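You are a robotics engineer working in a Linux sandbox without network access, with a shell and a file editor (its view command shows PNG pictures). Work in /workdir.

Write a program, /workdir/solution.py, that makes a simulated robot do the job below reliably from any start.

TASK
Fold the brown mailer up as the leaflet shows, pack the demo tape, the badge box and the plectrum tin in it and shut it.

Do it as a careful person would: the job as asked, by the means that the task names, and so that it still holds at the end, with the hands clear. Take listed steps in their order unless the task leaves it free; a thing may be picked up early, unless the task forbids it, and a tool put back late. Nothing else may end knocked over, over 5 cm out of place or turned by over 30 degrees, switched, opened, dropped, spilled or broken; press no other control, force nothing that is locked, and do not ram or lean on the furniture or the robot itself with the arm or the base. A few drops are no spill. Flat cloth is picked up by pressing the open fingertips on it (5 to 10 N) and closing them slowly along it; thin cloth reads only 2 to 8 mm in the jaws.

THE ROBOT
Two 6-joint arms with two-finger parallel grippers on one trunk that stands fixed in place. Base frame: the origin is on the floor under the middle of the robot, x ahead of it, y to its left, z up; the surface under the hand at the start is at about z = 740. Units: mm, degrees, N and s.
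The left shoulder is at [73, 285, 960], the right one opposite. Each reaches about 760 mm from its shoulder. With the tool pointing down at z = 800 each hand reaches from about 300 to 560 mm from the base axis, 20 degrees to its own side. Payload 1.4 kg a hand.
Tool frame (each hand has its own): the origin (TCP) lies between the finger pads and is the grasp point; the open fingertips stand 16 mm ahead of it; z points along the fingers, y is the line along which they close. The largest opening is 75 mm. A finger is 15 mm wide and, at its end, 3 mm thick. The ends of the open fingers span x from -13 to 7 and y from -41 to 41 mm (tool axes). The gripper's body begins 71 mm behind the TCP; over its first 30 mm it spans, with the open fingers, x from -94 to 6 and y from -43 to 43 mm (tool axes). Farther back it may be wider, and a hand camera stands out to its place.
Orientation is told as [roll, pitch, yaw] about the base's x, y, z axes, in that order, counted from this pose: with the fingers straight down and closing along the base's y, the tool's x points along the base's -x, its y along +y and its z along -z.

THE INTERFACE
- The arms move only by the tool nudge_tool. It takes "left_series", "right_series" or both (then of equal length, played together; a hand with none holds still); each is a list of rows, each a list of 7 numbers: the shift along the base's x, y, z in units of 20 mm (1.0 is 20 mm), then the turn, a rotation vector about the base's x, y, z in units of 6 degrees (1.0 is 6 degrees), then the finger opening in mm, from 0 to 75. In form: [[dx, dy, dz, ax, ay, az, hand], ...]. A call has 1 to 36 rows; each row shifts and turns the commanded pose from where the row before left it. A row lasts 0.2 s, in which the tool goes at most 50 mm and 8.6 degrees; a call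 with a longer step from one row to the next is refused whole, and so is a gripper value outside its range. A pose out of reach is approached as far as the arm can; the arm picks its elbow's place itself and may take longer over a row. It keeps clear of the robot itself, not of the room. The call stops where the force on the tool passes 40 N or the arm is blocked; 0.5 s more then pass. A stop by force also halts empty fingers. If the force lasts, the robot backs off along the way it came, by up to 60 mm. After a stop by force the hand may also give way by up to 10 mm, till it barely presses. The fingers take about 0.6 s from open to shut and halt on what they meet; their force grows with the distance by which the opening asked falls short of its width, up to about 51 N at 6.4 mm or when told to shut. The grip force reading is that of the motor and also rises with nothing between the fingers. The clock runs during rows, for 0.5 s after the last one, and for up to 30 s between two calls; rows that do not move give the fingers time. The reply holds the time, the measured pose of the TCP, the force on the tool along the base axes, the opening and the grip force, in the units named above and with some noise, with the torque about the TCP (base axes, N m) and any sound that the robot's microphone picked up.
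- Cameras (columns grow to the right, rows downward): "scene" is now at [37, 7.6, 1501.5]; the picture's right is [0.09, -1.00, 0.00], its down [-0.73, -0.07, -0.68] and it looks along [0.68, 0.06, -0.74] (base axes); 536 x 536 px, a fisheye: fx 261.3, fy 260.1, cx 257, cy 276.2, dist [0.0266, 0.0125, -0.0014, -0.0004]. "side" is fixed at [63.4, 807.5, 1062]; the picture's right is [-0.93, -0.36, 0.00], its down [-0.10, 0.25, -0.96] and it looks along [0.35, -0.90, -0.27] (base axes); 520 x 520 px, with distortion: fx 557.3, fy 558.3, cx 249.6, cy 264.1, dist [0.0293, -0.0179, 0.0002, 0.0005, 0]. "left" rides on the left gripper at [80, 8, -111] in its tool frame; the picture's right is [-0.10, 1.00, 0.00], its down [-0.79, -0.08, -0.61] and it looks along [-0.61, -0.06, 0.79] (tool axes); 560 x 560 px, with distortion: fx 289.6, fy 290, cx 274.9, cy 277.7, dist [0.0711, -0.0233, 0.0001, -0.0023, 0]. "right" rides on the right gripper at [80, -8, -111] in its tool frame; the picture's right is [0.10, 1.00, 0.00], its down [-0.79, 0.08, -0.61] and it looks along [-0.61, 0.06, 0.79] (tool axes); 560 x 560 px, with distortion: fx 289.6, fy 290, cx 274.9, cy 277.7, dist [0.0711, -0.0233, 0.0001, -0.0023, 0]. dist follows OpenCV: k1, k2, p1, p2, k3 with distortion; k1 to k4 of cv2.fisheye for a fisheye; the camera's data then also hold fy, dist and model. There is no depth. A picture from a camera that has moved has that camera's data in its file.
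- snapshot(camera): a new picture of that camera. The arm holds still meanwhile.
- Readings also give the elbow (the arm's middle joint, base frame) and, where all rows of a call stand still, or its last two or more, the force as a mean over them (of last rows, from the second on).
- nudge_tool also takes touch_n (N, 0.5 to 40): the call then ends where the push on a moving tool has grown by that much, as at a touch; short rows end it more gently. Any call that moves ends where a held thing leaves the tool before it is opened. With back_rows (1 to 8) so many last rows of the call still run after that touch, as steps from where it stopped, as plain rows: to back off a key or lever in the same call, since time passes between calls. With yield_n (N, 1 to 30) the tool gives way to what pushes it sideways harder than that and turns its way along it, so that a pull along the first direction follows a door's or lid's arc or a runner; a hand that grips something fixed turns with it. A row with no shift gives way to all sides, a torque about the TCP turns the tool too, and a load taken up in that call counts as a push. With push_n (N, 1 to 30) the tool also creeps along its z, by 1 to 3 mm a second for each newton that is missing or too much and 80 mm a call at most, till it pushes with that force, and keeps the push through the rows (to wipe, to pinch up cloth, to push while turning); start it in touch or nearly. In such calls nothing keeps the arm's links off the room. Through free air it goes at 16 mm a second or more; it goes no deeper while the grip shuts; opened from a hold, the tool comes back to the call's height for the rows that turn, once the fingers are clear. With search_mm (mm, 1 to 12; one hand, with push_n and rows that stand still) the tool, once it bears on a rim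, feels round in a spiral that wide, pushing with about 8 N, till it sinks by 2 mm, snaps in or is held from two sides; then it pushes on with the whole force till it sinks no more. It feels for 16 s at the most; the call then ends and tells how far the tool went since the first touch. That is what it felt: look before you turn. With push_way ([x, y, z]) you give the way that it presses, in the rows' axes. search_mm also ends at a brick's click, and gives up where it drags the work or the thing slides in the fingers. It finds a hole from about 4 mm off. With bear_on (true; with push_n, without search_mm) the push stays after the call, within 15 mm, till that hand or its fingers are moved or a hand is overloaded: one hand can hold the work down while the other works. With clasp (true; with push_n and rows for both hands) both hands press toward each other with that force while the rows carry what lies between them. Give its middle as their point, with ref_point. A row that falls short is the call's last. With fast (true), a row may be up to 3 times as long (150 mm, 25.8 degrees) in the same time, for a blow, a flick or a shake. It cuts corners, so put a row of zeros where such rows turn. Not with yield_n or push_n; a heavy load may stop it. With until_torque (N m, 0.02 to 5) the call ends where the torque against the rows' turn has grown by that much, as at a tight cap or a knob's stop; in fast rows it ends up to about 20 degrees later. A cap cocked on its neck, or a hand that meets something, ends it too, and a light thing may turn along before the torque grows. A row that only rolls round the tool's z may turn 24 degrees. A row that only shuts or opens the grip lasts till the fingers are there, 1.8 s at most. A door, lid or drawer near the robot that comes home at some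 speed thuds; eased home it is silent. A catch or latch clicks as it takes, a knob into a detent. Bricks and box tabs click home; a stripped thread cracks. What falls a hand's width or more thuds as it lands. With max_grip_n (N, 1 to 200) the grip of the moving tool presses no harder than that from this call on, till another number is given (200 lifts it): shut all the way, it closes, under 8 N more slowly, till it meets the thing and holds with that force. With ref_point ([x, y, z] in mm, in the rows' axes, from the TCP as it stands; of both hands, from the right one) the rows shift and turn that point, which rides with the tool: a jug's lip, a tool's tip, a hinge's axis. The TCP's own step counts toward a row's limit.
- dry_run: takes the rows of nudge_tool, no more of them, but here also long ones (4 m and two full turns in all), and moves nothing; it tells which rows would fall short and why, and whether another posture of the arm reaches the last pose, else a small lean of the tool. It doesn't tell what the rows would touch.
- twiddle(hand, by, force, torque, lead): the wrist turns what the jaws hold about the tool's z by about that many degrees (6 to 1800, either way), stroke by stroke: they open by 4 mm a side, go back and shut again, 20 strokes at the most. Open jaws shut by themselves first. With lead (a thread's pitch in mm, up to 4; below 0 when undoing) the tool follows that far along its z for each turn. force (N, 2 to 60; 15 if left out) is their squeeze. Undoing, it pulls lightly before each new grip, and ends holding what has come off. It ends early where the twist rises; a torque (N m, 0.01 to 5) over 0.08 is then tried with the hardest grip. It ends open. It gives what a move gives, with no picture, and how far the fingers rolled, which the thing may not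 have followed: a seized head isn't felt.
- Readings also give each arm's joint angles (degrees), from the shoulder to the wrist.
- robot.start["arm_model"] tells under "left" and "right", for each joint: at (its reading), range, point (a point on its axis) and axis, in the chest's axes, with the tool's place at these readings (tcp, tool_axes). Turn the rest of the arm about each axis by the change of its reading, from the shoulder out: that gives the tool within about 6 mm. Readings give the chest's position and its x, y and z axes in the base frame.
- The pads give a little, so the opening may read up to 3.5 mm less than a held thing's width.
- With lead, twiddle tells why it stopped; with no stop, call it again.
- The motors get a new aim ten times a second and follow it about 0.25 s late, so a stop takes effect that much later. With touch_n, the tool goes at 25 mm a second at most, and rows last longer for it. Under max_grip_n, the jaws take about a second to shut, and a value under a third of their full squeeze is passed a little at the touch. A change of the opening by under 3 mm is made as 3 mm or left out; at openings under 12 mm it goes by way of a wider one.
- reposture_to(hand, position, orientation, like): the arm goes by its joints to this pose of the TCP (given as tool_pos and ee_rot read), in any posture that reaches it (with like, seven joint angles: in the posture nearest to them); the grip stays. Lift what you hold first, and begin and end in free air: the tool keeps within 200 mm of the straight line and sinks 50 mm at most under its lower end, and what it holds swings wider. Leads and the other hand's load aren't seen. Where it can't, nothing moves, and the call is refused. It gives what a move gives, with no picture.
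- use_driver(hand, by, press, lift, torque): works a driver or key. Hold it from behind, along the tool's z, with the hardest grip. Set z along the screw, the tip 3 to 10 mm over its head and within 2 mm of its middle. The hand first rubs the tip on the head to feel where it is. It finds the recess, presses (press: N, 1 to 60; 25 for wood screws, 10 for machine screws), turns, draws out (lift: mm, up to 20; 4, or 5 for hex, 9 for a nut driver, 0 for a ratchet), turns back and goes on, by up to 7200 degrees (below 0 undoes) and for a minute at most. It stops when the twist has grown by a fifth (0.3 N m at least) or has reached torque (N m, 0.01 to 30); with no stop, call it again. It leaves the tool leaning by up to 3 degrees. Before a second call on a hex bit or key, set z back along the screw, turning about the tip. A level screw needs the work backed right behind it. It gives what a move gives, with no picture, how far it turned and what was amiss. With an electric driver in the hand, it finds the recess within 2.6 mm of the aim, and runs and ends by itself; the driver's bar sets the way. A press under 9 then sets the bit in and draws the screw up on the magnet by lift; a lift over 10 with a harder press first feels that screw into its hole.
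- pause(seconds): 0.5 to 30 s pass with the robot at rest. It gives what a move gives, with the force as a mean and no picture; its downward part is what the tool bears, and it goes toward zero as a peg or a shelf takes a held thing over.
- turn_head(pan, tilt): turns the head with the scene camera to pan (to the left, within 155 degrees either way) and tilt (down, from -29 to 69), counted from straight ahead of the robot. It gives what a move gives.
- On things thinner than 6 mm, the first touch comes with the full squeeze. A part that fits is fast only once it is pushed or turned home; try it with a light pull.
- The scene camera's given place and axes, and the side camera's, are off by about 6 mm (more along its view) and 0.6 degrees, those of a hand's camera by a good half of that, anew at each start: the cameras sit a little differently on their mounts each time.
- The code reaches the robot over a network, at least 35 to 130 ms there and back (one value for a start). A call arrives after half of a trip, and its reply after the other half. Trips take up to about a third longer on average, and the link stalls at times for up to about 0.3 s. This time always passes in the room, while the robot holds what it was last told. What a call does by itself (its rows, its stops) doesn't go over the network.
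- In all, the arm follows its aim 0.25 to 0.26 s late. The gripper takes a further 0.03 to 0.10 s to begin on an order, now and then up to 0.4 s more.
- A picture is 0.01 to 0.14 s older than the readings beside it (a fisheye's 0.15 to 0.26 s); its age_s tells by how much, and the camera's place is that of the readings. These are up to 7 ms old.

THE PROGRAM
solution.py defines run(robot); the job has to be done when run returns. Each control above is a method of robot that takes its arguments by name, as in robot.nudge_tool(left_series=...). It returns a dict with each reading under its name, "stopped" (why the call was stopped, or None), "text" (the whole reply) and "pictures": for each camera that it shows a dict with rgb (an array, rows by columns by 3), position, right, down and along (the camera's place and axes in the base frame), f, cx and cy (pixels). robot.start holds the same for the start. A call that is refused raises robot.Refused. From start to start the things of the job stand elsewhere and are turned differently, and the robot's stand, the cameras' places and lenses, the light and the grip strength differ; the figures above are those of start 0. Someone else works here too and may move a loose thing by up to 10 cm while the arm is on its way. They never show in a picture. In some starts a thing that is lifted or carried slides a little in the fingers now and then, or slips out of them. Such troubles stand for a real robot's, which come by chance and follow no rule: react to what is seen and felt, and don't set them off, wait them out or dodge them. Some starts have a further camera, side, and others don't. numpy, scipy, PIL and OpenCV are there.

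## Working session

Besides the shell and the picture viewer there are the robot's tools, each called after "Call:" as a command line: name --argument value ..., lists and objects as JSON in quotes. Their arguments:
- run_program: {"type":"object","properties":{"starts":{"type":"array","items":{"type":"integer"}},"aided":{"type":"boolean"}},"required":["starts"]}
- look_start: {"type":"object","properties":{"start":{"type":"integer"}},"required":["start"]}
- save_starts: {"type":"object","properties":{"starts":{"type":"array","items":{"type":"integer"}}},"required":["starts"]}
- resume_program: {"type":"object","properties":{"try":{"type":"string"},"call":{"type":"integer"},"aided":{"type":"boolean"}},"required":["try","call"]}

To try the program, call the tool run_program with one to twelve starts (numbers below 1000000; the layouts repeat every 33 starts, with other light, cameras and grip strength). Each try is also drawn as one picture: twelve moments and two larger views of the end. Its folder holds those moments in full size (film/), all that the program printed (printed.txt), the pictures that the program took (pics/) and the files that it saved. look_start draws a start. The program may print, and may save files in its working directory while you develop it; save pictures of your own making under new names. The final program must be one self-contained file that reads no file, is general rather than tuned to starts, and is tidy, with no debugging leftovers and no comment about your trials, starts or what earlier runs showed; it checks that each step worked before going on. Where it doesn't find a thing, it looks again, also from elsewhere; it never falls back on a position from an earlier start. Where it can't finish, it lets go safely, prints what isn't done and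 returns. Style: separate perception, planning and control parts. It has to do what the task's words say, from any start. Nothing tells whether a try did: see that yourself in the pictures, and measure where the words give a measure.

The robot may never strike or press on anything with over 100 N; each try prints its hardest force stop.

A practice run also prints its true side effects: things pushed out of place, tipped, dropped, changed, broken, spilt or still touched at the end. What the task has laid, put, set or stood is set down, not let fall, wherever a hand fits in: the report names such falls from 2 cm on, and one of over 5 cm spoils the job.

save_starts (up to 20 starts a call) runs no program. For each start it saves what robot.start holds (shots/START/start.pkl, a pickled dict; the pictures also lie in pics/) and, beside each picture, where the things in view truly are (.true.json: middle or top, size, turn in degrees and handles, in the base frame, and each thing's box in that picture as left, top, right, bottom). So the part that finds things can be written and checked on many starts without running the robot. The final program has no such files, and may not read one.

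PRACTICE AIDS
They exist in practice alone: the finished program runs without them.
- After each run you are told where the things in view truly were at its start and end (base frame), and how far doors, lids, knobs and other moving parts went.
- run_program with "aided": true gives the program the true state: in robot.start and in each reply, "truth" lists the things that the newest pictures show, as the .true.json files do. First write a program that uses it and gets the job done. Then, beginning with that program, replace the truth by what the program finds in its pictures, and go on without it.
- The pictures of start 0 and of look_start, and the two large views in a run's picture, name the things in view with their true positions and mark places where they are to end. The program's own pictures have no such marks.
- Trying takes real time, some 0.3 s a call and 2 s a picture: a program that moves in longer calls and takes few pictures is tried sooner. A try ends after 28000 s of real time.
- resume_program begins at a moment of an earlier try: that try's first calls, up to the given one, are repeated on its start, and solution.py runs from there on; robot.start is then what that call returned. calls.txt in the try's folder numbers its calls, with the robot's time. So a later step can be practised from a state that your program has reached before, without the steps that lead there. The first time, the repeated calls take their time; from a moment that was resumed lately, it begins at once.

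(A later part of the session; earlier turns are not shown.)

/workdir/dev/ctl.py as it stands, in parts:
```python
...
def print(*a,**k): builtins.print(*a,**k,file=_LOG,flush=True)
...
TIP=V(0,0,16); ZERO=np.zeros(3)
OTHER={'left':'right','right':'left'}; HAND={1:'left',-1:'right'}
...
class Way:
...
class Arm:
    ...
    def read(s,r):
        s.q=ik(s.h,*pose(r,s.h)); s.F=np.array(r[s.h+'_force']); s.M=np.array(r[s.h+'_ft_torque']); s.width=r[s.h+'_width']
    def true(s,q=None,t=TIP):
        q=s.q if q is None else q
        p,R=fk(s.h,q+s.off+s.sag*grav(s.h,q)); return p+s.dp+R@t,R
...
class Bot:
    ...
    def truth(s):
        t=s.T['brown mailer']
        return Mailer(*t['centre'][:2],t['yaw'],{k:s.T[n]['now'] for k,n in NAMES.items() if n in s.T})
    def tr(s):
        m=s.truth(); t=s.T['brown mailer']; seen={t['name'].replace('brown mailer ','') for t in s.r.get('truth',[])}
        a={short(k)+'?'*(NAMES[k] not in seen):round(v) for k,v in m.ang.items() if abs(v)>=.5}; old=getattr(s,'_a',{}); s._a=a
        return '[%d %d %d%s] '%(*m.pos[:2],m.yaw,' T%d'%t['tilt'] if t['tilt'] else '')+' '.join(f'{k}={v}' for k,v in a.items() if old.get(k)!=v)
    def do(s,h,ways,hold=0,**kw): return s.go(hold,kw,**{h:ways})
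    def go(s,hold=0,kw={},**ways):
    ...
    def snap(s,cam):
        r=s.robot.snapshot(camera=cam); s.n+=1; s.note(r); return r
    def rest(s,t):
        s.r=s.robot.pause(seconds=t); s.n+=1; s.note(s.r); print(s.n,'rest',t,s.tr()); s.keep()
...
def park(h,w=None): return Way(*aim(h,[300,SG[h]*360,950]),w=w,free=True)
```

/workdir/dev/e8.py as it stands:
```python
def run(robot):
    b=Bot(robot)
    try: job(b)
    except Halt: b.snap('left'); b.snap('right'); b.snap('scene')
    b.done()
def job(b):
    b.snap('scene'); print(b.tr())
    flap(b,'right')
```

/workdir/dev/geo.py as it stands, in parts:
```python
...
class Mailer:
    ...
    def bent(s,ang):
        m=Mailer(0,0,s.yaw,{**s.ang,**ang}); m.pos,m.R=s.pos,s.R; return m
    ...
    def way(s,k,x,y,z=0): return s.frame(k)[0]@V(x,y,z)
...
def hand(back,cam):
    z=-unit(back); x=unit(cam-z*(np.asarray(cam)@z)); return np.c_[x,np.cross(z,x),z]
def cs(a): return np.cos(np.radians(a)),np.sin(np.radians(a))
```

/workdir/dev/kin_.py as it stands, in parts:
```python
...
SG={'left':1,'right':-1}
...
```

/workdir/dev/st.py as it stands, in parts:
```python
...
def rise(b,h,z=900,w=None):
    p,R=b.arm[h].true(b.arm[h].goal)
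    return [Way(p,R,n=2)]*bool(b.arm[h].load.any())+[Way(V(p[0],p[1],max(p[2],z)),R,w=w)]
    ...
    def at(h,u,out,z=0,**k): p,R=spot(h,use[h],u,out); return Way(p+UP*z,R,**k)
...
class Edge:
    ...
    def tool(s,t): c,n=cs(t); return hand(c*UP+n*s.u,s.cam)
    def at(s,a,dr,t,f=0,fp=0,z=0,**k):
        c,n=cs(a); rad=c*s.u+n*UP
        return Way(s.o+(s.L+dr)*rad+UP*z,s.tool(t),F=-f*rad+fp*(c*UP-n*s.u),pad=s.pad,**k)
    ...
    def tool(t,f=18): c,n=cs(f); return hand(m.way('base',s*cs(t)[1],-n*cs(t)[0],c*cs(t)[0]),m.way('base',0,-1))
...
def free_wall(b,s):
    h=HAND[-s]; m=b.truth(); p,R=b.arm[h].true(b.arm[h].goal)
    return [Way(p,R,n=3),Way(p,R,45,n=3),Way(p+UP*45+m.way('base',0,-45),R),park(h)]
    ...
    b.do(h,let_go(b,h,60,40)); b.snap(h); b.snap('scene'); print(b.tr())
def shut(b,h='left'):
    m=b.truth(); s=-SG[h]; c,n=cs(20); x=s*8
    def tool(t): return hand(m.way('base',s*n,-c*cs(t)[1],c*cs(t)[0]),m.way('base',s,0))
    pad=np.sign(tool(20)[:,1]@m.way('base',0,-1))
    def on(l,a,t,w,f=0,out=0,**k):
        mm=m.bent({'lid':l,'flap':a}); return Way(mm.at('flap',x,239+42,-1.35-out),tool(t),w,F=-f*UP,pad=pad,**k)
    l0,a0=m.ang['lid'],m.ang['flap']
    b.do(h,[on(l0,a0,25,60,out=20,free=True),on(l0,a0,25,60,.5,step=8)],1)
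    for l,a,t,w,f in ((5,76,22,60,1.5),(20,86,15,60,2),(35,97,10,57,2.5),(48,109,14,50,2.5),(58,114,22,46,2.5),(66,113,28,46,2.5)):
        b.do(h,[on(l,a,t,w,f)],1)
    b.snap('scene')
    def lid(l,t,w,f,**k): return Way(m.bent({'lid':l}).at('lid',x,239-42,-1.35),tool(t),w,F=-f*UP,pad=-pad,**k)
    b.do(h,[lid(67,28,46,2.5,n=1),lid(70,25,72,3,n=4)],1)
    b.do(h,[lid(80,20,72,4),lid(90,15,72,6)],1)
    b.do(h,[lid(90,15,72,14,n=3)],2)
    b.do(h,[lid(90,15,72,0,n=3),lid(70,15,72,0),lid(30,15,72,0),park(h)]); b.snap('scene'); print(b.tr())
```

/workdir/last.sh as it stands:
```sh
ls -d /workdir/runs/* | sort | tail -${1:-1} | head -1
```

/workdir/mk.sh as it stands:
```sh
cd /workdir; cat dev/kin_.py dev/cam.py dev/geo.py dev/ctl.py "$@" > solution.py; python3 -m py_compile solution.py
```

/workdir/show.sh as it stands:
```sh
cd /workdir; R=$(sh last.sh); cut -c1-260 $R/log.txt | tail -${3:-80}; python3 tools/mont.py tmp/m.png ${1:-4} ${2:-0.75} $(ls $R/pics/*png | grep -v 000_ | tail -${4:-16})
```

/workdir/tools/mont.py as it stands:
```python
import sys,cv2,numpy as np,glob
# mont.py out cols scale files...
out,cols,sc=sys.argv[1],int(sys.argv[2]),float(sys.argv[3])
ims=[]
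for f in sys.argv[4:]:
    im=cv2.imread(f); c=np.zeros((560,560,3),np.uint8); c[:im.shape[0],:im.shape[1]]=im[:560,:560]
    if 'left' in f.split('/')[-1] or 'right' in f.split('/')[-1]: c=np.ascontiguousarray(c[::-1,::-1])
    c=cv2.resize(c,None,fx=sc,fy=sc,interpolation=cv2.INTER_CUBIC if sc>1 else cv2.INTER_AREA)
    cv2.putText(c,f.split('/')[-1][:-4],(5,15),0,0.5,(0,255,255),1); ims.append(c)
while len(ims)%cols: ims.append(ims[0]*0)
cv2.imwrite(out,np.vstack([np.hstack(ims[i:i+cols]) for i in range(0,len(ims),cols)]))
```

Call:
resume_program --try "056_start31" --call 182 --aided true

```text
start 31: the program ran to its end; ended at 484 s after 12 calls; force stops 0; side effects: mo box left side is still touched; mo box left inner is still touched; picture: runs/058_start31/film.png
truly, at the start (base frame, mm): brown mailer middle [425.0, -23.0, 741.0], turned -86.0 degrees; demo tape middle [535.0, 317.0, 775.0], turned -55.0 degrees; brown mailer inside top [429.0, -23.0, 743.0], turned -86.0 degrees; badge box middle [358.0, -341.0, 749.0], turned 90.0 degrees; plectrum tin middle [563.0, -209.0, 748.0], turned 96.0 degrees; brown mailer left front ear middle [326.0, 82.0, 741.0], turned to -0.0 degrees (shut 90.0, open 0.0); brown mailer left outer wall middle [416.0, 104.0, 741.0], turned to -0.0 degrees (shut 90.0, open 0.0); brown mailer left wall top middle [413.0, 144.0, 741.0], turned to 0.0 degrees (shut 90.0, open 0.0); brown mailer front wall middle [333.0, -30.0, 741.0], turned to -0.0 degrees (shut 90.0, open 0.0); brown mailer left inner wall middle [410.0, 183.0, 741.0], turned to 0.0 degrees (shut 90.0, open 0.0); brown mailer right front ear middle [342.0, -142.0, 741.0], turned to -0.0 degrees (shut 90.0, open 0.0); brown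 mailer right inner wall middle [441.0, -229.0, 741.0], turned to 0.0 degrees (shut 90.0, open 0.0); brown mailer right wall top middle [438.0, -190.0, 741.0], turned to 0.0 degrees (shut 90.0, open 0.0); brown mailer right outer wall middle [435.0, -150.0, 741.0], turned to -0.0 degrees (shut 90.0, open 0.0); brown mailer left back ear middle [508.0, 96.0, 741.0], turned to 0.0 degrees (shut 90.0, open 0.0); brown mailer back wall middle [518.0, -16.0, 741.0], turned to -0.0 degrees (shut 90.0, open 0.0)
truly, at the end (base frame, mm): brown mailer middle [423.0, 0.0, 741.0], turned -90.0 degrees; demo tape middle [377.0, 469.0, 775.0], turned 21.0 degrees; brown mailer inside top [427.0, 0.0, 743.0], turned -90.0 degrees; badge box middle [341.0, -495.0, 749.0], turned -180.0 degrees; plectrum tin middle [445.0, -492.0, 748.0], turned 0.0 degrees; brown mailer left front ear middle [392.0, 88.0, 777.0], turned to 89.8 degrees (shut 90.0, open 0.0); brown mailer left wall top middle [424.0, 87.0, 815.0], turned to 84.1 degrees (shut 90.0, open 0.0); brown mailer left inner wall middle [424.0, 84.0, 779.0], turned to 96.3 degrees (shut 90.0, open 0.0); brown mailer left outer wall middle [424.0, 91.0, 778.0], turned to 90.3 degrees (shut 90.0, open 0.0); brown mailer left back ear middle [456.0, 87.0, 777.0], turned to 89.8 degrees (shut 90.0, open 0.0); brown mailer tuck flap middle [474.0, 0.0, 942.0], turned to 62.9 degrees (shut 90.0, open 0.0); brown mailer front wall middle [367.0, 0.0, 778.0], turned to 89.6 degrees (shut 90.0, open 0.0); brown mailer left lid wing middle [464.0, 78.0, 873.0], turned to 91.8 degrees (shut 90.0, open 0.0); brown mailer right lid wing middle [464.0, -78.0, 873.0], turned to 93.9 degrees (shut 90.0, open 0.0); brown mailer back wall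 middle [481.0, 0.0, 778.0], turned to 89.0 degrees (shut 90.0, open 0.0); brown mailer lid middle [491.0, 0.0, 869.0], turned to -9.1 degrees (shut 90.0, open 0.0)
truly, parts that move: brown mailer left front ear turns from 90 (shut) to 0 (open) degrees: -0 at the start, -0 to 89.8 on the way, 89.8 at the end; brown mailer left outer wall turns from 90 (shut) to 0 (open) degrees: -0 at the start, -0 to 90.3 on the way, 90.3 at the end; brown mailer left wall top turns from 90 (shut) to 0 (open) degrees: 0 at the start, 0 to 84.2 on the way, 84.1 at the end; brown mailer front wall turns from 90 (shut) to 0 (open) degrees: -0 at the start, -0 to 89.6 on the way, 89.6 at the end; brown mailer left inner wall turns from 90 (shut) to 0 (open) degrees: 0 at the start, 0 to 96.6 on the way, 96.3 at the end; brown mailer right front ear turns from 90 (shut) to 0 (open) degrees: -0 at the start, -0 to 89.6 on the way, 89.5 at the end; brown mailer right inner wall turns from 90 (shut) to 0 (open) degrees: 0 at the start, 0 to 92.7 on the way, 92.3 at the end; brown mailer right wall top turns from 90 (shut) to 0 (open) degrees: 0 at the start, 0 to 87.7 on the way, 87.1 at the end
```

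```bash
cd /workdir; sh show.sh 3 0.75
```

```text
resumed /workdir/runs/056_start31/state.pkl 182
[423 0 -90] front=90 back=90 lid=-7 flap?=0 fear+=90 bear+?=90 outer+=90 top+=87 inner+=92 wing+=94 fear-?=90 bear-?=90 outer-=90 top-=84 inner-=96 wing-=92
184 r(28,70,210) F(1,0,1) e(-2,-2,-1) r(-0,-0,-0) w69.8 [423 0 -90] fear+?=90 outer+?=90  
185 r(27,42,206) F(-1,1,-0) e(-3,-4,-4) r(-1,-0,-0) w1.9 [423 0 -90] back=89 lid=5 flap=13  
186 r(31,50,201) F(-2,1,2) e(1,-2,-2) r(-1,-0,-1) w2.2 [423 0 -90] lid=-3 flap=46  
187 r(31,67,189) F(-2,-1,2) e(1,-1,-2) r(-1,-0,-1) w2.2 [423 0 -90] lid=-16 flap=77  
188 r(32,82,176) F(-1,-3,2) e(2,-1,-2) r(-0,-0,-1) w1.9 [423 0 -90] back=88 lid=-26 flap=97  
189 r(33,97,163) F(1,-2,1) e(3,-1,-2) r(-1,-0,-1) w1.9 [423 0 -90] lid=-35 flap=113  
190 rest 2 [423 0 -90] 
191 r(30,70,194) F(1,-0,0) e(-0,-1,-2) r(-0,-0,-1) w1.9 [423 0 -90] lid=-15 flap=66  
192 r(57,34,232) F(-1,1,0) e(-4,1,2) r(0,1,-0) w40.0 [423 0 -90] back=89 lid=-9 flap=63  
[423 0 -90] 
END [423 0 -90] front=90 back=89 lid=-9 flap=63 fear+?=90 bear+?=90 outer+?=90 top+=87 inner+=92 wing+=94 fear-?=90 bear-?=90 outer-=90 top-=84 inner-=96 wing-=92 real 34 sim 484
```

```bash
cd /workdir; sed -i "s/flap(b,'right')/b.go(left=free_wall(b,-1)); shut(b,'right')/" dev/e8.py
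sh mk.sh dev/st.py dev/e8.py
```

```text
(no output)
```

Call:
resume_program --try "058_start31" --call 192 --aided true

```text
start 31: the program ran to its end; ended at 506 s after 15 calls; force stops 0; side effects: none; picture: runs/059_start31/film.png
truly, at the start (base frame, mm): brown mailer middle [425.0, -23.0, 741.0], turned -86.0 degrees; demo tape middle [535.0, 317.0, 775.0], turned -55.0 degrees; brown mailer inside top [429.0, -23.0, 743.0], turned -86.0 degrees; badge box middle [358.0, -341.0, 749.0], turned 90.0 degrees; plectrum tin middle [563.0, -209.0, 748.0], turned 96.0 degrees; brown mailer left front ear middle [326.0, 82.0, 741.0], turned to -0.0 degrees (shut 90.0, open 0.0); brown mailer left outer wall middle [416.0, 104.0, 741.0], turned to -0.0 degrees (shut 90.0, open 0.0); brown mailer left wall top middle [413.0, 144.0, 741.0], turned to 0.0 degrees (shut 90.0, open 0.0); brown mailer front wall middle [333.0, -30.0, 741.0], turned to -0.0 degrees (shut 90.0, open 0.0); brown mailer left inner wall middle [410.0, 183.0, 741.0], turned to 0.0 degrees (shut 90.0, open 0.0); brown mailer right front ear middle [342.0, -142.0, 741.0], turned to -0.0 degrees (shut 90.0, open 0.0); brown mailer right inner wall middle [441.0, -229.0, 741.0], turned to 0.0 degrees (shut 90.0, open 0.0); brown mailer right wall top middle [438.0, -190.0, 741.0], turned to 0.0 degrees (shut 90.0, open 0.0); brown mailer right outer wall middle [435.0, -150.0, 741.0], turned to -0.0 degrees (shut 90.0, open 0.0); brown mailer left back ear middle [508.0, 96.0, 741.0], turned to 0.0 degrees (shut 90.0, open 0.0); brown mailer back wall middle [518.0, -16.0, 741.0], turned to -0.0 degrees (shut 90.0, open 0.0)
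truly, at the end (base frame, mm): brown mailer middle [489.0, 21.0, 741.0], turned -72.0 degrees; demo tape middle [377.0, 469.0, 775.0], turned 21.0 degrees; brown mailer inside top [493.0, 22.0, 743.0], turned -72.0 degrees; badge box middle [341.0, -495.0, 749.0], turned -180.0 degrees; plectrum tin middle [445.0, -492.0, 748.0], turned 0.0 degrees; brown mailer left lid wing middle [478.0, 100.0, 859.0], turned to 91.6 degrees (shut 90.0, open 0.0); brown mailer left wall top middle [461.0, 104.0, 815.0], turned to 83.6 degrees (shut 90.0, open 0.0); brown mailer left front ear middle [431.0, 94.0, 777.0], turned to 89.5 degrees (shut 90.0, open 0.0); brown mailer left outer wall middle [460.0, 107.0, 778.0], turned to 89.7 degrees (shut 90.0, open 0.0); brown mailer tuck flap middle [482.0, 19.0, 926.0], turned to 62.9 degrees (shut 90.0, open 0.0); brown mailer right front ear middle [487.0, -72.0, 777.0], turned to 89.5 degrees (shut 90.0, open 0.0); brown mailer right wall top middle [517.0, -62.0, 815.0], turned to 87.1 degrees (shut 90.0, open 0.0); brown mailer right lid wing middle [527.0, -48.0, 859.0], turned to 93.7 degrees (shut 90.0, open 0.0); brown mailer lid middle [527.0, 34.0, 867.0], turned to 15.3 degrees (shut 90.0, open 0.0); brown mailer right outer wall middle [518.0, -65.0, 778.0], turned to 89.6 degrees (shut 90.0, open 0.0); brown mailer right inner wall middle [516.0, -59.0, 779.0], turned to 92.3 degrees (shut 90.0, open 0.0)
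truly, parts that move: brown mailer left front ear turns from 90 (shut) to 0 (open) degrees: -0 at the start, -0 to 89.9 on the way, 89.5 at the end; brown mailer left outer wall turns from 90 (shut) to 0 (open) degrees: -0 at the start, -0 to 90.3 on the way, 89.7 at the end; brown mailer left wall top turns from 90 (shut) to 0 (open) degrees: 0 at the start, 0 to 84.1 on the way, 83.6 at the end; brown mailer front wall turns from 90 (shut) to 0 (open) degrees: -0 at the start, -0 to 89.6 on the way, 89.6 at the end; brown mailer left inner wall turns from 90 (shut) to 0 (open) degrees: 0 at the start, 0 to 96.4 on the way, 95.8 at the end; brown mailer right front ear turns from 90 (shut) to 0 (open) degrees: -0 at the start, -0 to 89.5 on the way, 89.5 at the end; brown mailer right inner wall turns from 90 (shut) to 0 (open) degrees: 0 at the start, 0 to 92.3 on the way, 92.3 at the end; brown mailer right wall top turns from 90 (shut) to 0 (open) degrees: 0 at the start, 0 to 87.1 on the way, 87.1 at the end
```

```bash
cd /workdir; sh show.sh 3 0.75
```

```text
resumed /workdir/runs/058_start31/state.pkl 192
[423 0 -90] front=90 back=89 lid=-9 flap=63 fear+?=90 bear+?=90 outer+?=90 top+=87 inner+?=92 wing+=94 fear-=90 bear-?=90 outer-=90 top-=84 inner-=96 wing-=92
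194 l(-360,-127,208) F(0,-0,-1) e(1,-3,-0) r(-0,-0,-0) w44.6 [424 -1 -90] outer+=90 inner+=92 fear-?=90 outer-?=90  
195 r(16,30,201) F(-0,2,0) e(0,-3,-6) r(-1,-1,-0) w59.8 [434 4 -86] flap=58  
196 r(13,-7,185) F(-1,3,0) e(0,-5,-6) r(-2,-1,0) w59.8 [434 4 -86] lid=-8  
197 r(11,-30,166) F(0,0,2) e(0,-0,-1) r(0,-1,-0) w59.8 [434 4 -86] lid=2 flap=91  
198 r(11,-54,138) F(-0,-1,3) e(2,-3,1) r(0,-1,-0) w56.7 [438 4 -86 T18] back?=89 lid=46 flap=104 fear-=90  
199 r(2,-105,100) F(-0,2,2) e(2,-9,-10) r(-2,-1,-0) w49.6 [476 17 -74] lid=56 flap=83  
200 r(2,-107,84) F(-0,2,1) e(3,-9,-7) r(-2,-1,-0) w45.9 [476 17 -74] lid=59 flap=81  
201 r(2,-112,68) F(1,1,1) e(4,-11,-9) r(-2,-1,-0) w45.9 [478 17 -74] lid=61  
203 r(10,-89,84) F(0,1,-1) e(3,-14,-14) r(-3,-1,-0) w71.9 [489 21 -72] lid?=61 flap=63 outer-=90  
204 r(13,-108,48) F(1,-1,1) e(8,-28,-27) r(-7,-2,-1) w71.9 [489 21 -72]   
205 r(26,-144,21) F(1,-0,0) e(21,-64,-55) r(-15,-4,-1) w71.9 [489 21 -72]   
206 r(301,-298,208) F(1,2,0) e(-2,-0,-0) r(0,0,0) w71.9 [489 21 -72] front?=90 lid=15  
[489 21 -72] 
END [489 21 -72] front?=90 back?=89 lid=15 flap=63 fear+?=90 bear+?=90 outer+=90 top+=87 inner+=92 wing+=94 fear-=90 bear-?=90 outer-=90 top-=84 inner-=96 wing-=92 real 27 sim 506
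```

```bash
cd /workdir; python3 - <<'EOF'
s=open('dev/st.py').read()
a=s.index("    b.do(h,[on(l0,a0,25,60,out=20"); e=s.index("    def lid(l,t,w,f")
s=s[:a]+'''    b.do(h,rise(b,h,1005,72)+[on(l0,a0,18,72,out=35,free=True),on(l0,a0,18,72,.5,step=8)],1)
    for l,a,t,w,f in ((l0+9,a0+8,16,72,1.5),(20,a0+11,12,72,1.5),(35,a0+9,8,72,1.5),(47,a0+8,4,70,1.5),(47,92,8,58,1.5),(48,111,15,47,1.5),(58,114,22,45,2),(66,113,28,46,2)):
        b.do(h,[on(l,a,t,w,f,step=12)],1)
    b.snap('scene')
'''+s[e:]
open('dev/st.py','w').write(s)
EOF
sh mk.sh dev/st.py dev/e8.py
```

```text
(no output)
```

Call:
resume_program --try "058_start31" --call 192 --aided true

```text
start 31: the program ran to its end; ended at 512 s after 17 calls; force stops 0; side effects: none; picture: runs/060_start31/film.png
truly, at the start (base frame, mm): brown mailer middle [425.0, -23.0, 741.0], turned -86.0 degrees; demo tape middle [535.0, 317.0, 775.0], turned -55.0 degrees; brown mailer inside top [429.0, -23.0, 743.0], turned -86.0 degrees; badge box middle [358.0, -341.0, 749.0], turned 90.0 degrees; plectrum tin middle [563.0, -209.0, 748.0], turned 96.0 degrees; brown mailer left front ear middle [326.0, 82.0, 741.0], turned to -0.0 degrees (shut 90.0, open 0.0); brown mailer left outer wall middle [416.0, 104.0, 741.0], turned to -0.0 degrees (shut 90.0, open 0.0); brown mailer left wall top middle [413.0, 144.0, 741.0], turned to 0.0 degrees (shut 90.0, open 0.0); brown mailer front wall middle [333.0, -30.0, 741.0], turned to -0.0 degrees (shut 90.0, open 0.0); brown mailer left inner wall middle [410.0, 183.0, 741.0], turned to 0.0 degrees (shut 90.0, open 0.0); brown mailer right front ear middle [342.0, -142.0, 741.0], turned to -0.0 degrees (shut 90.0, open 0.0); brown mailer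 right inner wall middle [441.0, -229.0, 741.0], turned to 0.0 degrees (shut 90.0, open 0.0); brown mailer right wall top middle [438.0, -190.0, 741.0], turned to 0.0 degrees (shut 90.0, open 0.0); brown mailer right outer wall middle [435.0, -150.0, 741.0], turned to -0.0 degrees (shut 90.0, open 0.0); brown mailer left back ear middle [508.0, 96.0, 741.0], turned to 0.0 degrees (shut 90.0, open 0.0); brown mailer back wall middle [518.0, -16.0, 741.0], turned to -0.0 degrees (shut 90.0, open 0.0)
truly, at the end (base frame, mm): brown mailer middle [457.0, -8.0, 741.0], turned -85.0 degrees; demo tape middle [377.0, 469.0, 775.0], turned 21.0 degrees; badge box middle [341.0, -495.0, 749.0], turned -180.0 degrees; plectrum tin middle [445.0, -492.0, 748.0], turned 0.0 degrees; brown mailer right lid wing middle [459.0, -86.0, 829.0], turned to 93.6 degrees (shut 90.0, open 0.0); brown mailer right wall top middle [464.0, -96.0, 815.0], turned to 87.1 degrees (shut 90.0, open 0.0); brown mailer left wall top middle [450.0, 79.0, 815.0], turned to 83.6 degrees (shut 90.0, open 0.0); brown mailer left lid wing middle [447.0, 70.0, 829.0], turned to 91.5 degrees (shut 90.0, open 0.0); brown mailer right outer wall middle [464.0, -99.0, 778.0], turned to 89.6 degrees (shut 90.0, open 0.0); brown mailer left front ear middle [419.0, 77.0, 776.0], turned to 89.5 degrees (shut 90.0, open 0.0); brown mailer right inner wall middle [464.0, -92.0, 779.0], turned to 92.3 degrees (shut 90.0, open 0.0); brown mailer left outer wall middle [450.0, 82.0, 778.0], turned to 89.7 degrees (shut 90.0, open 0.0); brown mailer tuck flap middle [397.0, -13.0, 874.0], turned to 60.3 degrees (shut 90.0, open 0.0); brown mailer front wall middle [401.0, -13.0, 778.0], turned to 91.0 degrees (shut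 90.0, open 0.0); brown mailer lid middle [470.0, -7.0, 850.0], turned to 48.8 degrees (shut 90.0, open 0.0)
truly, parts that move: brown mailer left front ear turns from 90 (shut) to 0 (open) degrees: -0 at the start, -0 to 89.8 on the way, 89.5 at the end; brown mailer left outer wall turns from 90 (shut) to 0 (open) degrees: -0 at the start, -0 to 90.3 on the way, 89.7 at the end; brown mailer left wall top turns from 90 (shut) to 0 (open) degrees: 0 at the start, 0 to 84.1 on the way, 83.6 at the end; brown mailer front wall turns from 90 (shut) to 0 (open) degrees: -0 at the start, -0 to 91.1 on the way, 91 at the end; brown mailer left inner wall turns from 90 (shut) to 0 (open) degrees: 0 at the start, 0 to 96.3 on the way, 95.8 at the end; brown mailer right front ear turns from 90 (shut) to 0 (open) degrees: -0 at the start, -0 to -0 on the way, -0 at the end; brown mailer right inner wall turns from 90 (shut) to 0 (open) degrees: 0 at the start, 0 to 92.3 on the way, 92.3 at the end; brown mailer right wall top turns from 90 (shut) to 0 (open) degrees: 0 at the start, 0 to 87.1 on the way, 87.1 at the end
```

```bash
cd /workdir; sh show.sh 3 0.75
```

```text
resumed /workdir/runs/058_start31/state.pkl 192
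[423 0 -90] front=90 back=89 lid=-9 flap=63 fear+?=90 bear+?=90 outer+?=90 top+?=87 inner+?=92 wing+=94 fear-=90 bear-=90 outer-=90 top-=84 inner-=96 wing-=92
194 l(-359,-128,209) F(0,-1,-1) e(2,-4,0) r(0,-0,-0) w44.6 [424 -1 -90] bear+=90 outer+=90 top+=87 inner+=92 fear-?=90 bear-?=90 outer-?=90 inner-?=96  
195 r(6,42,206) F(-1,2,0) e(-2,-2,-2) r(-0,-0,-0) w71.9 [424 -1 -90] front?=90 lid=-7 flap=64 bear-=90  
196 r(6,18,194) F(-1,3,1) e(-2,-3,-4) r(-1,-1,-0) w71.9 [424 -1 -90] lid=5 flap=70  
197 r(7,-23,172) F(-3,2,2) e(-1,-3,-3) r(-0,-0,0) w71.9 [424 -1 -90] front=90 back=90 lid=24 flap=71 bear-?=90  
198 r(7,-47,150) F(-1,2,1) e(-1,-3,-3) r(-0,-0,-0) w71.9 [424 -1 -90] lid=37  
199 r(7,-62,129) F(1,1,2) e(-1,-3,-3) r(-0,-0,-0) w71.9 [424 -1 -90] back=91 lid=46  
200 r(7,-61,117) F(0,2,2) e(-1,-7,-2) r(-1,-0,-0) w58.0 [428 -1 -90] lid=49 flap=81  
201 r(8,-59,107) F(-0,1,2) e(-0,-6,-2) r(-1,-0,-0) w46.8 [438 -1 -90] lid=56 flap=86  
202 r(9,-67,87) F(-0,1,1) e(0,-8,-4) r(-1,-0,-0) w46.2 [441 0 -90] lid=69 flap=77 bear+?=90 fear-=90  
203 r(9,-70,73) F(-1,1,1) e(0,-6,-4) r(-1,-1,0) w45.9 [443 0 -90] lid=76 flap=75  
205 r(8,-25,93) F(-1,1,1) e(1,-3,-5) r(-1,-0,-0) w72.5 [441 -2 -90] back?=91 lid=75 flap=63 bear+=90 inner-=96  
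206 r(9,-26,75) F(3,-3,10) e(4,-6,-1) r(-1,-1,-1) w72.2 [434 -4 -91] front=91 lid=86 flap=52  
207 r(10,-29,72) F(1,-2,15) e(5,-9,-4) r(-2,-2,-1) w72.5 [434 -4 -91] lid=87 flap=45  
208 r(335,-188,208) F(0,2,1) e(-2,-1,-1) r(0,-0,0) w72.2 [457 -8 -85] front?=91 lid?=87 flap=60 bear-=90 outer-=90  
[457 -8 -85] 
END [457 -8 -85] front?=91 back?=91 lid?=87 flap=60 fear+?=90 bear+=90 outer+=90 top+=87 inner+=92 wing+=94 fear-=90 bear-=90 outer-=90 top-=84 inner-=96 wing-=92 real 44 sim 512
```

```bash
cd /workdir; python3 - <<'EOF'
s=open('dev/st.py').read()
s=s[:s.index("def shut(b")]
s+='''def lid_hand(m,s,t,lean=30): c,n=cs(lean); return hand(m.way('base',s*n,-c*cs(t)[1],c*cs(t)[0]),m.way('base',s,0))
def crease(b,h):
    m=b.truth(); s=-SG[h]; x=s*22; pad=np.sign(lid_hand(m,s,0)[:,1]@m.way('base',0,-1))
    def on(l,a,t,w,f=0,out=0,**k):
        mm=m.bent({'lid':l,'flap':a}); return Way(mm.at('flap',x,239+40,-1.35-out),lid_hand(m,s,t),w,F=f*mm.way('flap',0,0,1),pad=pad,**k)
    l0,a0=m.ang['lid'],m.ang['flap']
    b.do(h,rise(b,h,995,72)+[on(l0,a0,14,72,out=30,free=True),on(l0,a0,14,72,.5,step=8)],1)
    for l,a,t,w,f in ((2,90,8,62,2),(2,115,2,50,3),(0,140,0,32,3.5),(0,165,0,14,2)):
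        b.do(h,[on(l,a,t,w,f,n=4)],1)
    b.do(h,[on(0,175,0,0,0,n=3)],1,max_grip_n=15)
    b.rest(3)
    b.do(h,[on(0,140,0,32,n=3),on(0,110,0,60,n=3),on(0,90,5,72,out=10),on(0,90,10,72,out=50)],1,max_grip_n=200); b.snap('scene'); print(b.tr())
def shut(b,h):
    m=b.truth(); s=-SG[h]; x=s*8; tool=lambda t:lid_hand(m,s,t,22); pad=np.sign(tool(0)[:,1]@m.way('base',0,-1))
    def on(l,a,t,w,f=0,out=0,**k):
        mm=m.bent({'lid':l,'flap':a}); return Way(mm.at('flap',x,239+42,-1.35-out),tool(t),w,F=-f*UP,pad=pad,**k)
    l0,a0=m.ang['lid'],m.ang['flap']
    b.do(h,[on(l0,a0,5,62,out=30,free=True),on(l0,a0,5,62,.5,step=8)],1)
    for l,a,t,w,f in ((l0+10,a0+6,2,55,1.5),(20,110,0,44,1.5),(35,114,3,44,1.5),(48,116,14,44,1.5),(58,116,24,44,2),(66,113,30,46,2)):
        b.do(h,[on(l,a,t,w,f,step=12)],1)
    b.snap('scene')
    def lid(l,t,w,f,**k): return Way(m.bent({'lid':l}).at('lid',x,239-40,-1.35),tool(t),w,F=-f*UP,pad=-pad,**k)
    b.do(h,[lid(67,30,46,2.5,n=1),lid(70,25,72,3,n=4)],1)
    b.do(h,[lid(80,20,72,4),lid(90,15,72,6)],1)
    b.do(h,[lid(90,15,72,14,n=3)],2)
    p=lid(90,15,72,0).p
    b.do(h,[lid(90,15,72,0,n=3),Way(p+UP*100,tool(15),pad=-pad,step=10),park(h)]); b.snap('scene'); print(b.tr())
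'''
open('dev/st.py','w').write(s)
EOF
sed -i "s/b.go(left=free_wall(b,-1)); shut/crease(b,'right'); b.go(left=free_wall(b,-1)); shut/" dev/e8.py
sh mk.sh dev/st.py dev/e8.py
```

```text
(no output)
```

Call:
resume_program --try "058_start31" --call 192 --aided true

```text
start 31: the program ran to its end; ended at 526 s after 24 calls; force stops 0; side effects: none; picture: runs/061_start31/film.png
truly, at the start (base frame, mm): brown mailer middle [425.0, -23.0, 741.0], turned -86.0 degrees; demo tape middle [535.0, 317.0, 775.0], turned -55.0 degrees; brown mailer inside top [429.0, -23.0, 743.0], turned -86.0 degrees; badge box middle [358.0, -341.0, 749.0], turned 90.0 degrees; plectrum tin middle [563.0, -209.0, 748.0], turned 96.0 degrees; brown mailer left front ear middle [326.0, 82.0, 741.0], turned to -0.0 degrees (shut 90.0, open 0.0); brown mailer left outer wall middle [416.0, 104.0, 741.0], turned to -0.0 degrees (shut 90.0, open 0.0); brown mailer left wall top middle [413.0, 144.0, 741.0], turned to 0.0 degrees (shut 90.0, open 0.0); brown mailer front wall middle [333.0, -30.0, 741.0], turned to -0.0 degrees (shut 90.0, open 0.0); brown mailer left inner wall middle [410.0, 183.0, 741.0], turned to 0.0 degrees (shut 90.0, open 0.0); brown mailer right front ear middle [342.0, -142.0, 741.0], turned to -0.0 degrees (shut 90.0, open 0.0); brown mailer right inner wall middle [441.0, -229.0, 741.0], turned to 0.0 degrees (shut 90.0, open 0.0); brown mailer right wall top middle [438.0, -190.0, 741.0], turned to 0.0 degrees (shut 90.0, open 0.0); brown mailer right outer wall middle [435.0, -150.0, 741.0], turned to -0.0 degrees (shut 90.0, open 0.0); brown mailer left back ear middle [508.0, 96.0, 741.0], turned to 0.0 degrees (shut 90.0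, open 0.0); brown mailer back wall middle [518.0, -16.0, 741.0], turned to -0.0 degrees (shut 90.0, open 0.0)
truly, at the end (base frame, mm): brown mailer middle [398.0, -4.0, 741.0], turned -93.0 degrees; demo tape middle [377.0, 469.0, 775.0], turned 21.0 degrees; brown mailer inside top [402.0, -4.0, 743.0], turned -93.0 degrees; badge box middle [341.0, -495.0, 749.0], turned -180.0 degrees; plectrum tin middle [445.0, -492.0, 748.0], turned 0.0 degrees; brown mailer right lid wing middle [398.0, -81.0, 848.0], turned to 93.7 degrees (shut 90.0, open 0.0); brown mailer right wall top middle [394.0, -91.0, 815.0], turned to 87.1 degrees (shut 90.0, open 0.0); brown mailer left lid wing middle [407.0, 75.0, 848.0], turned to 91.7 degrees (shut 90.0, open 0.0); brown mailer left wall top middle [403.0, 84.0, 815.0], turned to 83.6 degrees (shut 90.0, open 0.0); brown mailer right outer wall middle [393.0, -94.0, 778.0], turned to 89.6 degrees (shut 90.0, open 0.0); brown mailer left front ear middle [372.0, 86.0, 777.0], turned to 89.5 degrees (shut 90.0, open 0.0); brown mailer right inner wall middle [394.0, -87.0, 779.0], turned to 92.3 degrees (shut 90.0, open 0.0); brown mailer left outer wall middle [403.0, 87.0, 778.0], turned to 89.7 degrees (shut 90.0, open 0.0); brown mailer left inner wall middle [403.0, 80.0, 779.0], turned to 95.8 degrees (shut 90.0, open 0.0); brown mailer tuck flap middle [373.0, -2.0, 887.0], turned to 100.6 degrees (shut 90.0, open 0.0); brown mailer lid middle [425.0, -5.0, 862.0], turned to 29.6 degrees (shut 90.0, open 0.0)
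truly, parts that move: brown mailer left front ear turns from 90 (shut) to 0 (open) degrees: -0 at the start, -0 to 89.9 on the way, 89.5 at the end; brown mailer left outer wall turns from 90 (shut) to 0 (open) degrees: -0 at the start, -0 to 90.3 on the way, 89.7 at the end; brown mailer left wall top turns from 90 (shut) to 0 (open) degrees: 0 at the start, 0 to 84.1 on the way, 83.6 at the end; brown mailer front wall turns from 90 (shut) to 0 (open) degrees: -0 at the start, -0 to 89.6 on the way, 86.2 at the end; brown mailer left inner wall turns from 90 (shut) to 0 (open) degrees: 0 at the start, 0 to 96.3 on the way, 95.8 at the end; brown mailer right front ear turns from 90 (shut) to 0 (open) degrees: -0 at the start, -0 to -0 on the way, -0 at the end; brown mailer right inner wall turns from 90 (shut) to 0 (open) degrees: 0 at the start, 0 to 92.3 on the way, 92.3 at the end; brown mailer right wall top turns from 90 (shut) to 0 (open) degrees: 0 at the start, 0 to 87.1 on the way, 87.1 at the end
```

```bash
cd /workdir; sh show.sh 3 0.75
```

```text
resumed /workdir/runs/058_start31/state.pkl 192
[423 0 -90] front=90 back=89 lid=-9 flap=63 fear+?=90 bear+?=90 outer+?=90 top+?=87 inner+?=92 wing+=94 fear-=90 bear-=90 outer-=90 top-=84 inner-=96 wing-=92
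194 r(21,43,204) F(1,1,0) e(-1,-3,-2) r(-0,-0,-0) w71.9 [423 0 -90] lid=-6 flap=64  
195 r(21,15,183) F(1,3,3) e(-1,-1,-0) r(-0,-0,-0) w61.1 [423 0 -90] lid=9 flap=82  
196 r(23,23,178) F(3,-4,6) e(1,3,12) r(1,0,-1) w50.2 [423 0 -90] lid=6 flap=90  
197 r(23,40,160) F(-0,-2,3) e(1,8,7) r(2,0,-1) w31.6 [423 0 -90] lid=-4 flap=131  
198 r(22,56,159) F(2,-3,3) e(-0,9,15) r(3,1,-1) w13.9 [423 0 -90] lid=-3 flap=158  
199 r(19,55,158) F(1,-1,6) e(-3,0,15) r(1,1,-0) w4.7 [423 0 -90] lid=3 flap=172  
200 rest 3 [424 0 -90] 
201 r(20,19,230) F(0,1,-0) e(-2,-0,-4) r(-0,-0,0) w71.9 [424 0 -90] lid=-1 flap=101  
[424 0 -90] 
203 l(-360,-124,207) F(1,1,-0) e(-0,-0,-2) r(0,0,-0) w44.6 [424 0 -90] bear+=90 outer+=90 top+=87 inner+=92 fear-?=90 bear-?=90 outer-?=90 inner-?=96  
204 r(9,18,173) F(-2,3,1) e(1,-2,-4) r(-1,-0,-0) w62.0 [424 0 -90] front?=90 flap=104 bear-=90  
205 r(7,3,161) F(-1,3,0) e(-1,-1,-4) r(-0,-0,-0) w55.2 [424 0 -90] front=90 lid=8 flap=111 bear-?=90  
206 r(7,-10,151) F(-1,1,1) e(-1,2,-1) r(0,-0,-0) w44.3 [424 0 -90] back=90 lid=16 flap=113  
207 r(7,-26,131) F(-1,2,2) e(-1,1,2) r(0,0,-0) w44.3 [424 0 -90] lid=32 flap=116  
208 r(7,-35,111) F(-1,2,1) e(-1,1,3) r(0,0,-0) w44.3 [424 0 -90] back=91 lid=44 flap=120  
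209 r(7,-38,94) F(-1,1,0) e(-1,1,3) r(1,-0,-0) w44.0 [423 0 -91] lid=52 flap=125  
210 r(7,-41,80) F(-0,2,1) e(-2,2,3) r(0,-0,-0) w44.6 [423 0 -91] lid=61 flap=126  
212 r(5,8,103) F(2,2,4) e(-3,4,4) r(1,0,-1) w71.9 [414 0 -91 T1] front=89 lid=55 flap=111  
213 r(5,12,89) F(1,0,8) e(-3,12,14) r(3,1,-1) w71.6 [413 0 -91] lid=64 flap=109  
214 r(6,8,83) F(1,2,15) e(-2,8,7) r(2,1,-1) w71.3 [413 0 -91] front=86 lid=71 flap=105  
215 r(358,-81,209) F(0,3,1) e(-2,-2,0) r(-0,0,0) w71.9 [398 -4 -93] front?=86 back?=91 lid?=71 flap?=105 fear-=90 bear-=90 outer-=90 inner-=96  
[398 -4 -93] 
END [398 -4 -93] front?=86 back?=91 lid?=71 flap?=105 fear+?=90 bear+=90 outer+=90 top+=87 inner+=92 wing+=94 fear-=90 bear-=90 outer-=90 top-=84 inner-=96 wing-=92 real 98 sim 526
```

```bash
cd /workdir; python3 - <<'EOF'
s=open('dev/st.py').read()
s=s.replace("((l0+10,a0+6,2,55,1.5),(20,110,0,44,1.5),(35,114,3,44,1.5),(48,116,14,44,1.5),(58,116,24,44,2),(66,113,30,46,2))","((l0+10,a0+6,2,55,1.5),(20,110,0,46,1.5),(35,112,3,46,2),(48,114,12,46,2),(60,114,22,46,2.5))")
a=s.index("    b.do(h,[lid(67,30,46"); e=s.index("    p=lid(90,15,72,0).p")
s=s[:a]+'''    b.do(h,[lid(68,14,46,3,n=3)],1)
    b.do(h,[lid(76,4,46,3.5,n=3)],1)
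    b.do(h,[lid(78,2,72,4,n=4)],1)
    b.do(h,[lid(90,2,72,6,n=3)],1)
    b.do(h,[lid(90,2,72,14,n=3)],2)
'''+s[e:]
s=s.replace("lid(90,15,72,0)","lid(90,2,72,0)").replace("lid(90,15,72,0,n=3),Way(p+UP*100,tool(15)","lid(90,2,72,0,n=3),Way(p+UP*100,tool(2)")
open('dev/st.py','w').write(s)
EOF
sed -i "s/crease(b,'right'); b.go(left=free_wall(b,-1)); shut/shut/" dev/e8.py
sh mk.sh dev/st.py dev/e8.py
```

```text
(no output)
```

Call:
resume_program --try "061_start31" --call 203 --aided true

```text
start 31: the program ran to its end; ended at 527 s after 15 calls; force stops 0; side effects: none; picture: runs/062_start31/film.png
truly, at the start (base frame, mm): brown mailer middle [425.0, -23.0, 741.0], turned -86.0 degrees; demo tape middle [535.0, 317.0, 775.0], turned -55.0 degrees; brown mailer inside top [429.0, -23.0, 743.0], turned -86.0 degrees; badge box middle [358.0, -341.0, 749.0], turned 90.0 degrees; plectrum tin middle [563.0, -209.0, 748.0], turned 96.0 degrees; brown mailer left front ear middle [326.0, 82.0, 741.0], turned to -0.0 degrees (shut 90.0, open 0.0); brown mailer left outer wall middle [416.0, 104.0, 741.0], turned to -0.0 degrees (shut 90.0, open 0.0); brown mailer left wall top middle [413.0, 144.0, 741.0], turned to 0.0 degrees (shut 90.0, open 0.0); brown mailer front wall middle [333.0, -30.0, 741.0], turned to -0.0 degrees (shut 90.0, open 0.0); brown mailer left inner wall middle [410.0, 183.0, 741.0], turned to 0.0 degrees (shut 90.0, open 0.0); brown mailer right front ear middle [342.0, -142.0, 741.0], turned to -0.0 degrees (shut 90.0, open 0.0); brown mailer right inner wall middle [441.0, -229.0, 741.0], turned to 0.0 degrees (shut 90.0, open 0.0); brown mailer right wall top middle [438.0, -190.0, 741.0], turned to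 0.0 degrees (shut 90.0, open 0.0); brown mailer right outer wall middle [435.0, -150.0, 741.0], turned to -0.0 degrees (shut 90.0, open 0.0); brown mailer left back ear middle [508.0, 96.0, 741.0], turned to 0.0 degrees (shut 90.0, open 0.0); brown mailer back wall middle [518.0, -16.0, 741.0], turned to -0.0 degrees (shut 90.0, open 0.0)
truly, at the end (base frame, mm): brown mailer middle [416.0, -4.0, 741.0], turned -90.0 degrees; demo tape middle [377.0, 469.0, 775.0], turned 21.0 degrees; badge box middle [341.0, -495.0, 749.0], turned -180.0 degrees; plectrum tin middle [445.0, -492.0, 748.0], turned 0.0 degrees; brown mailer right wall top middle [416.0, -91.0, 815.0], turned to 87.1 degrees (shut 90.0, open 0.0); brown mailer right lid wing middle [410.0, -81.0, 813.0], turned to 93.8 degrees (shut 90.0, open 0.0); brown mailer left wall top middle [416.0, 84.0, 815.0], turned to 83.6 degrees (shut 90.0, open 0.0); brown mailer right front ear middle [384.0, -91.0, 777.0], turned to 89.5 degrees (shut 90.0, open 0.0); brown mailer left lid wing middle [410.0, 75.0, 813.0], turned to 91.7 degrees (shut 90.0, open 0.0); brown mailer right outer wall middle [416.0, -95.0, 778.0], turned to 89.6 degrees (shut 90.0, open 0.0); brown mailer left front ear middle [384.0, 84.0, 777.0], turned to 89.5 degrees (shut 90.0, open 0.0); brown mailer right inner wall middle [416.0, -88.0, 779.0], turned to 92.3 degrees (shut 90.0, open 0.0); brown mailer left outer wall middle [416.0, 87.0, 778.0], turned to 89.7 degrees (shut 90.0, open 0.0); brown mailer tuck flap middle [367.0, -4.0, 828.0], turned to 106.6 degrees (shut 90.0, open 0.0); brown mailer lid middle [421.0, -4.0, 838.0], turned to 63.8 degrees (shut 90.0, open 0.0); brown mailer front wall middle [359.0, -4.0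, 778.0], turned to 89.5 degrees (shut 90.0, open 0.0)
truly, parts that move: brown mailer left front ear turns from 90 (shut) to 0 (open) degrees: -0 at the start, -0 to 89.9 on the way, 89.5 at the end; brown mailer left outer wall turns from 90 (shut) to 0 (open) degrees: -0 at the start, -0 to 90.3 on the way, 89.7 at the end; brown mailer left wall top turns from 90 (shut) to 0 (open) degrees: 0 at the start, 0 to 84.1 on the way, 83.6 at the end; brown mailer front wall turns from 90 (shut) to 0 (open) degrees: -0 at the start, -0 to 89.7 on the way, 89.5 at the end; brown mailer left inner wall turns from 90 (shut) to 0 (open) degrees: 0 at the start, 0 to 96.3 on the way, 95.8 at the end; brown mailer right front ear turns from 90 (shut) to 0 (open) degrees: -0 at the start, -0 to 89.5 on the way, 89.5 at the end; brown mailer right inner wall turns from 90 (shut) to 0 (open) degrees: 0 at the start, 0 to 92.3 on the way, 92.3 at the end; brown mailer right wall top turns from 90 (shut) to 0 (open) degrees: 0 at the start, 0 to 87.1 on the way, 87.1 at the end
```

```bash
cd /workdir; sh show.sh 3 0.75
```

```text
resumed /workdir/runs/061_start31/state.pkl 203
[424 0 -90] front=90 back=89 lid=-1 flap=101 fear+?=90 bear+=90 outer+=90 top+=87 inner+=92 wing+=94 fear-?=90 bear-?=90 outer-?=90 top-=84 inner-?=96 wing-=92
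205 r(8,19,179) F(-0,2,0) e(-0,-1,2) r(-0,-0,-0) w62.0 [424 0 -90] front?=90 bear-=90  
206 r(7,1,160) F(-2,3,1) e(-1,-3,-5) r(-1,-0,-0) w55.2 [424 0 -90] front=90 back=90 lid=9 flap=111 bear-?=90  
207 r(7,-11,149) F(1,1,2) e(-1,0,-2) r(0,-0,-0) w46.2 [424 0 -90] lid=16 flap=113  
208 r(7,-28,130) F(0,0,-0) e(-1,1,0) r(0,-0,-0) w46.2 [424 0 -90] lid=32 flap=115  
209 r(7,-36,111) F(-1,2,2) e(-1,1,2) r(0,-0,-0) w46.2 [424 0 -90] back=91 lid=44 flap=119  
210 r(7,-43,91) F(-0,0,1) e(-1,-0,3) r(0,0,-0) w46.5 [424 0 -90] lid=57 flap=120  
212 r(8,-4,100) F(1,-1,2) e(0,1,-1) r(1,-0,-1) w46.5 [423 0 -90] lid=64 flap=113  
213 r(7,-7,89) F(1,-2,3) e(-1,-0,-3) r(1,-0,-0) w46.5 [422 0 -90] lid=74 flap=104  
214 r(5,-5,85) F(-0,2,1) e(0,-1,-5) r(-0,-1,-0) w72.2 [419 -3 -90] lid=78 flap=100 bear+?=90 fear-=90  
215 r(5,-8,70) F(-0,2,6) e(1,-3,-5) r(-1,-1,-0) w72.2 [417 -4 -90] lid=92 flap=99  
216 r(6,-10,68) F(1,1,13) e(2,-5,-8) r(-1,-1,-0) w72.2 [417 -4 -90]   
217 r(353,-117,208) F(0,3,0) e(-3,-1,-1) r(-0,-0,0) w72.2 [416 -4 -90] front?=90 back?=91 lid?=92 flap=107 bear+=90 bear-=90 outer-=90 inner-=96  
[416 -4 -90] 
END [416 -4 -90] front?=90 back?=91 lid?=92 flap=107 fear+?=90 bear+=90 outer+=90 top+=87 inner+=92 wing+=94 fear-=90 bear-=90 outer-=90 top-=84 inner-=96 wing-=92 real 42 sim 527
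```

```bash
cd /workdir; python3 - <<'EOF'
s=open('dev/st.py').read()
s=s[:s.index("def crease(b")]
s+='''def shut(b,h):
    m=b.truth(); s=-SG[h]; x=s*12; tool=lambda t:lid_hand(m,s,t,28); pad=np.sign(tool(0)[:,1]@m.way('base',0,-1))
    def on(l,a,t,w=None,H=0,f=0,out=0,d=50,**k):
        mm=m.bent({'lid':l,'flap':a}); p=mm.at('flap',x,239+d,-1.35-out); R=tool(t); n=mm.way('lid',0,0,1)
        if w is None: w=min((p-mm.at('lid',0,239,-1.35))@n/(pad*R[:,1]@n),75)
        return Way(p,R,w,F=-f*UP+H*m.way('base',0,1),pad=pad,**k)
    l0,a0=m.ang['lid'],m.ang['flap']
    b.do(h,rise(b,h,1000,72)+[on(l0,a0,14,72,out=30,free=True),on(l0,a0,14,72,f=.5,step=8)],1)
    for k in ((10,82,8,68,0,1.5),(10,98,3,60,.8,2.7),(5,114,0,None,1.5,3)):
        b.do(h,[on(*k,n=4)],1)
    b.go(**{OTHER[h]:free_wall(b,-s)})
    for l,a,t in ((20,114,-2),(35,114,-2),(48,115,1),(59,116,10)):
        b.do(h,[on(l,a,t,None,1,2.8,step=12)],1)
    b.snap('scene')
    l=(b.arm[h].true(b.arm[h].goal,TIP-[0,pad*b.arm[h].w/2,0])[0]-m.at('lid',0,129.5))@m.bent({'lid':59}).way('lid',0,1); print('l',l)
    def lid(a,t,w,f,r=l,**k): return Way(m.bent({'lid':a}).at('lid',x,129.5+r,-1.35),tool(t),w,F=-f*UP,pad=-pad,**k)
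    b.do(h,[lid(70,6,72,3.5,n=3)],1)
    b.do(h,[lid(80,0,75,3.5,l+10,n=3)],1)
    b.do(h,[lid(90,0,75,5,l+20,n=3)],1)
    b.do(h,[lid(90,0,75,10,l+20,n=3)],2)
    p=lid(90,0,75,0,l+20).p
    b.do(h,[lid(90,0,75,0,l+20,n=3),Way(p+UP*70,tool(0),pad=-pad,step=10)]); b.snap(h); print(b.tr()); b.do(h,[park(h)]); b.rest(10); b.snap('scene'); print(b.tr())
'''
open('dev/st.py','w').write(s)
EOF
sh mk.sh dev/st.py dev/e8.py
```

```text
(no output)
```

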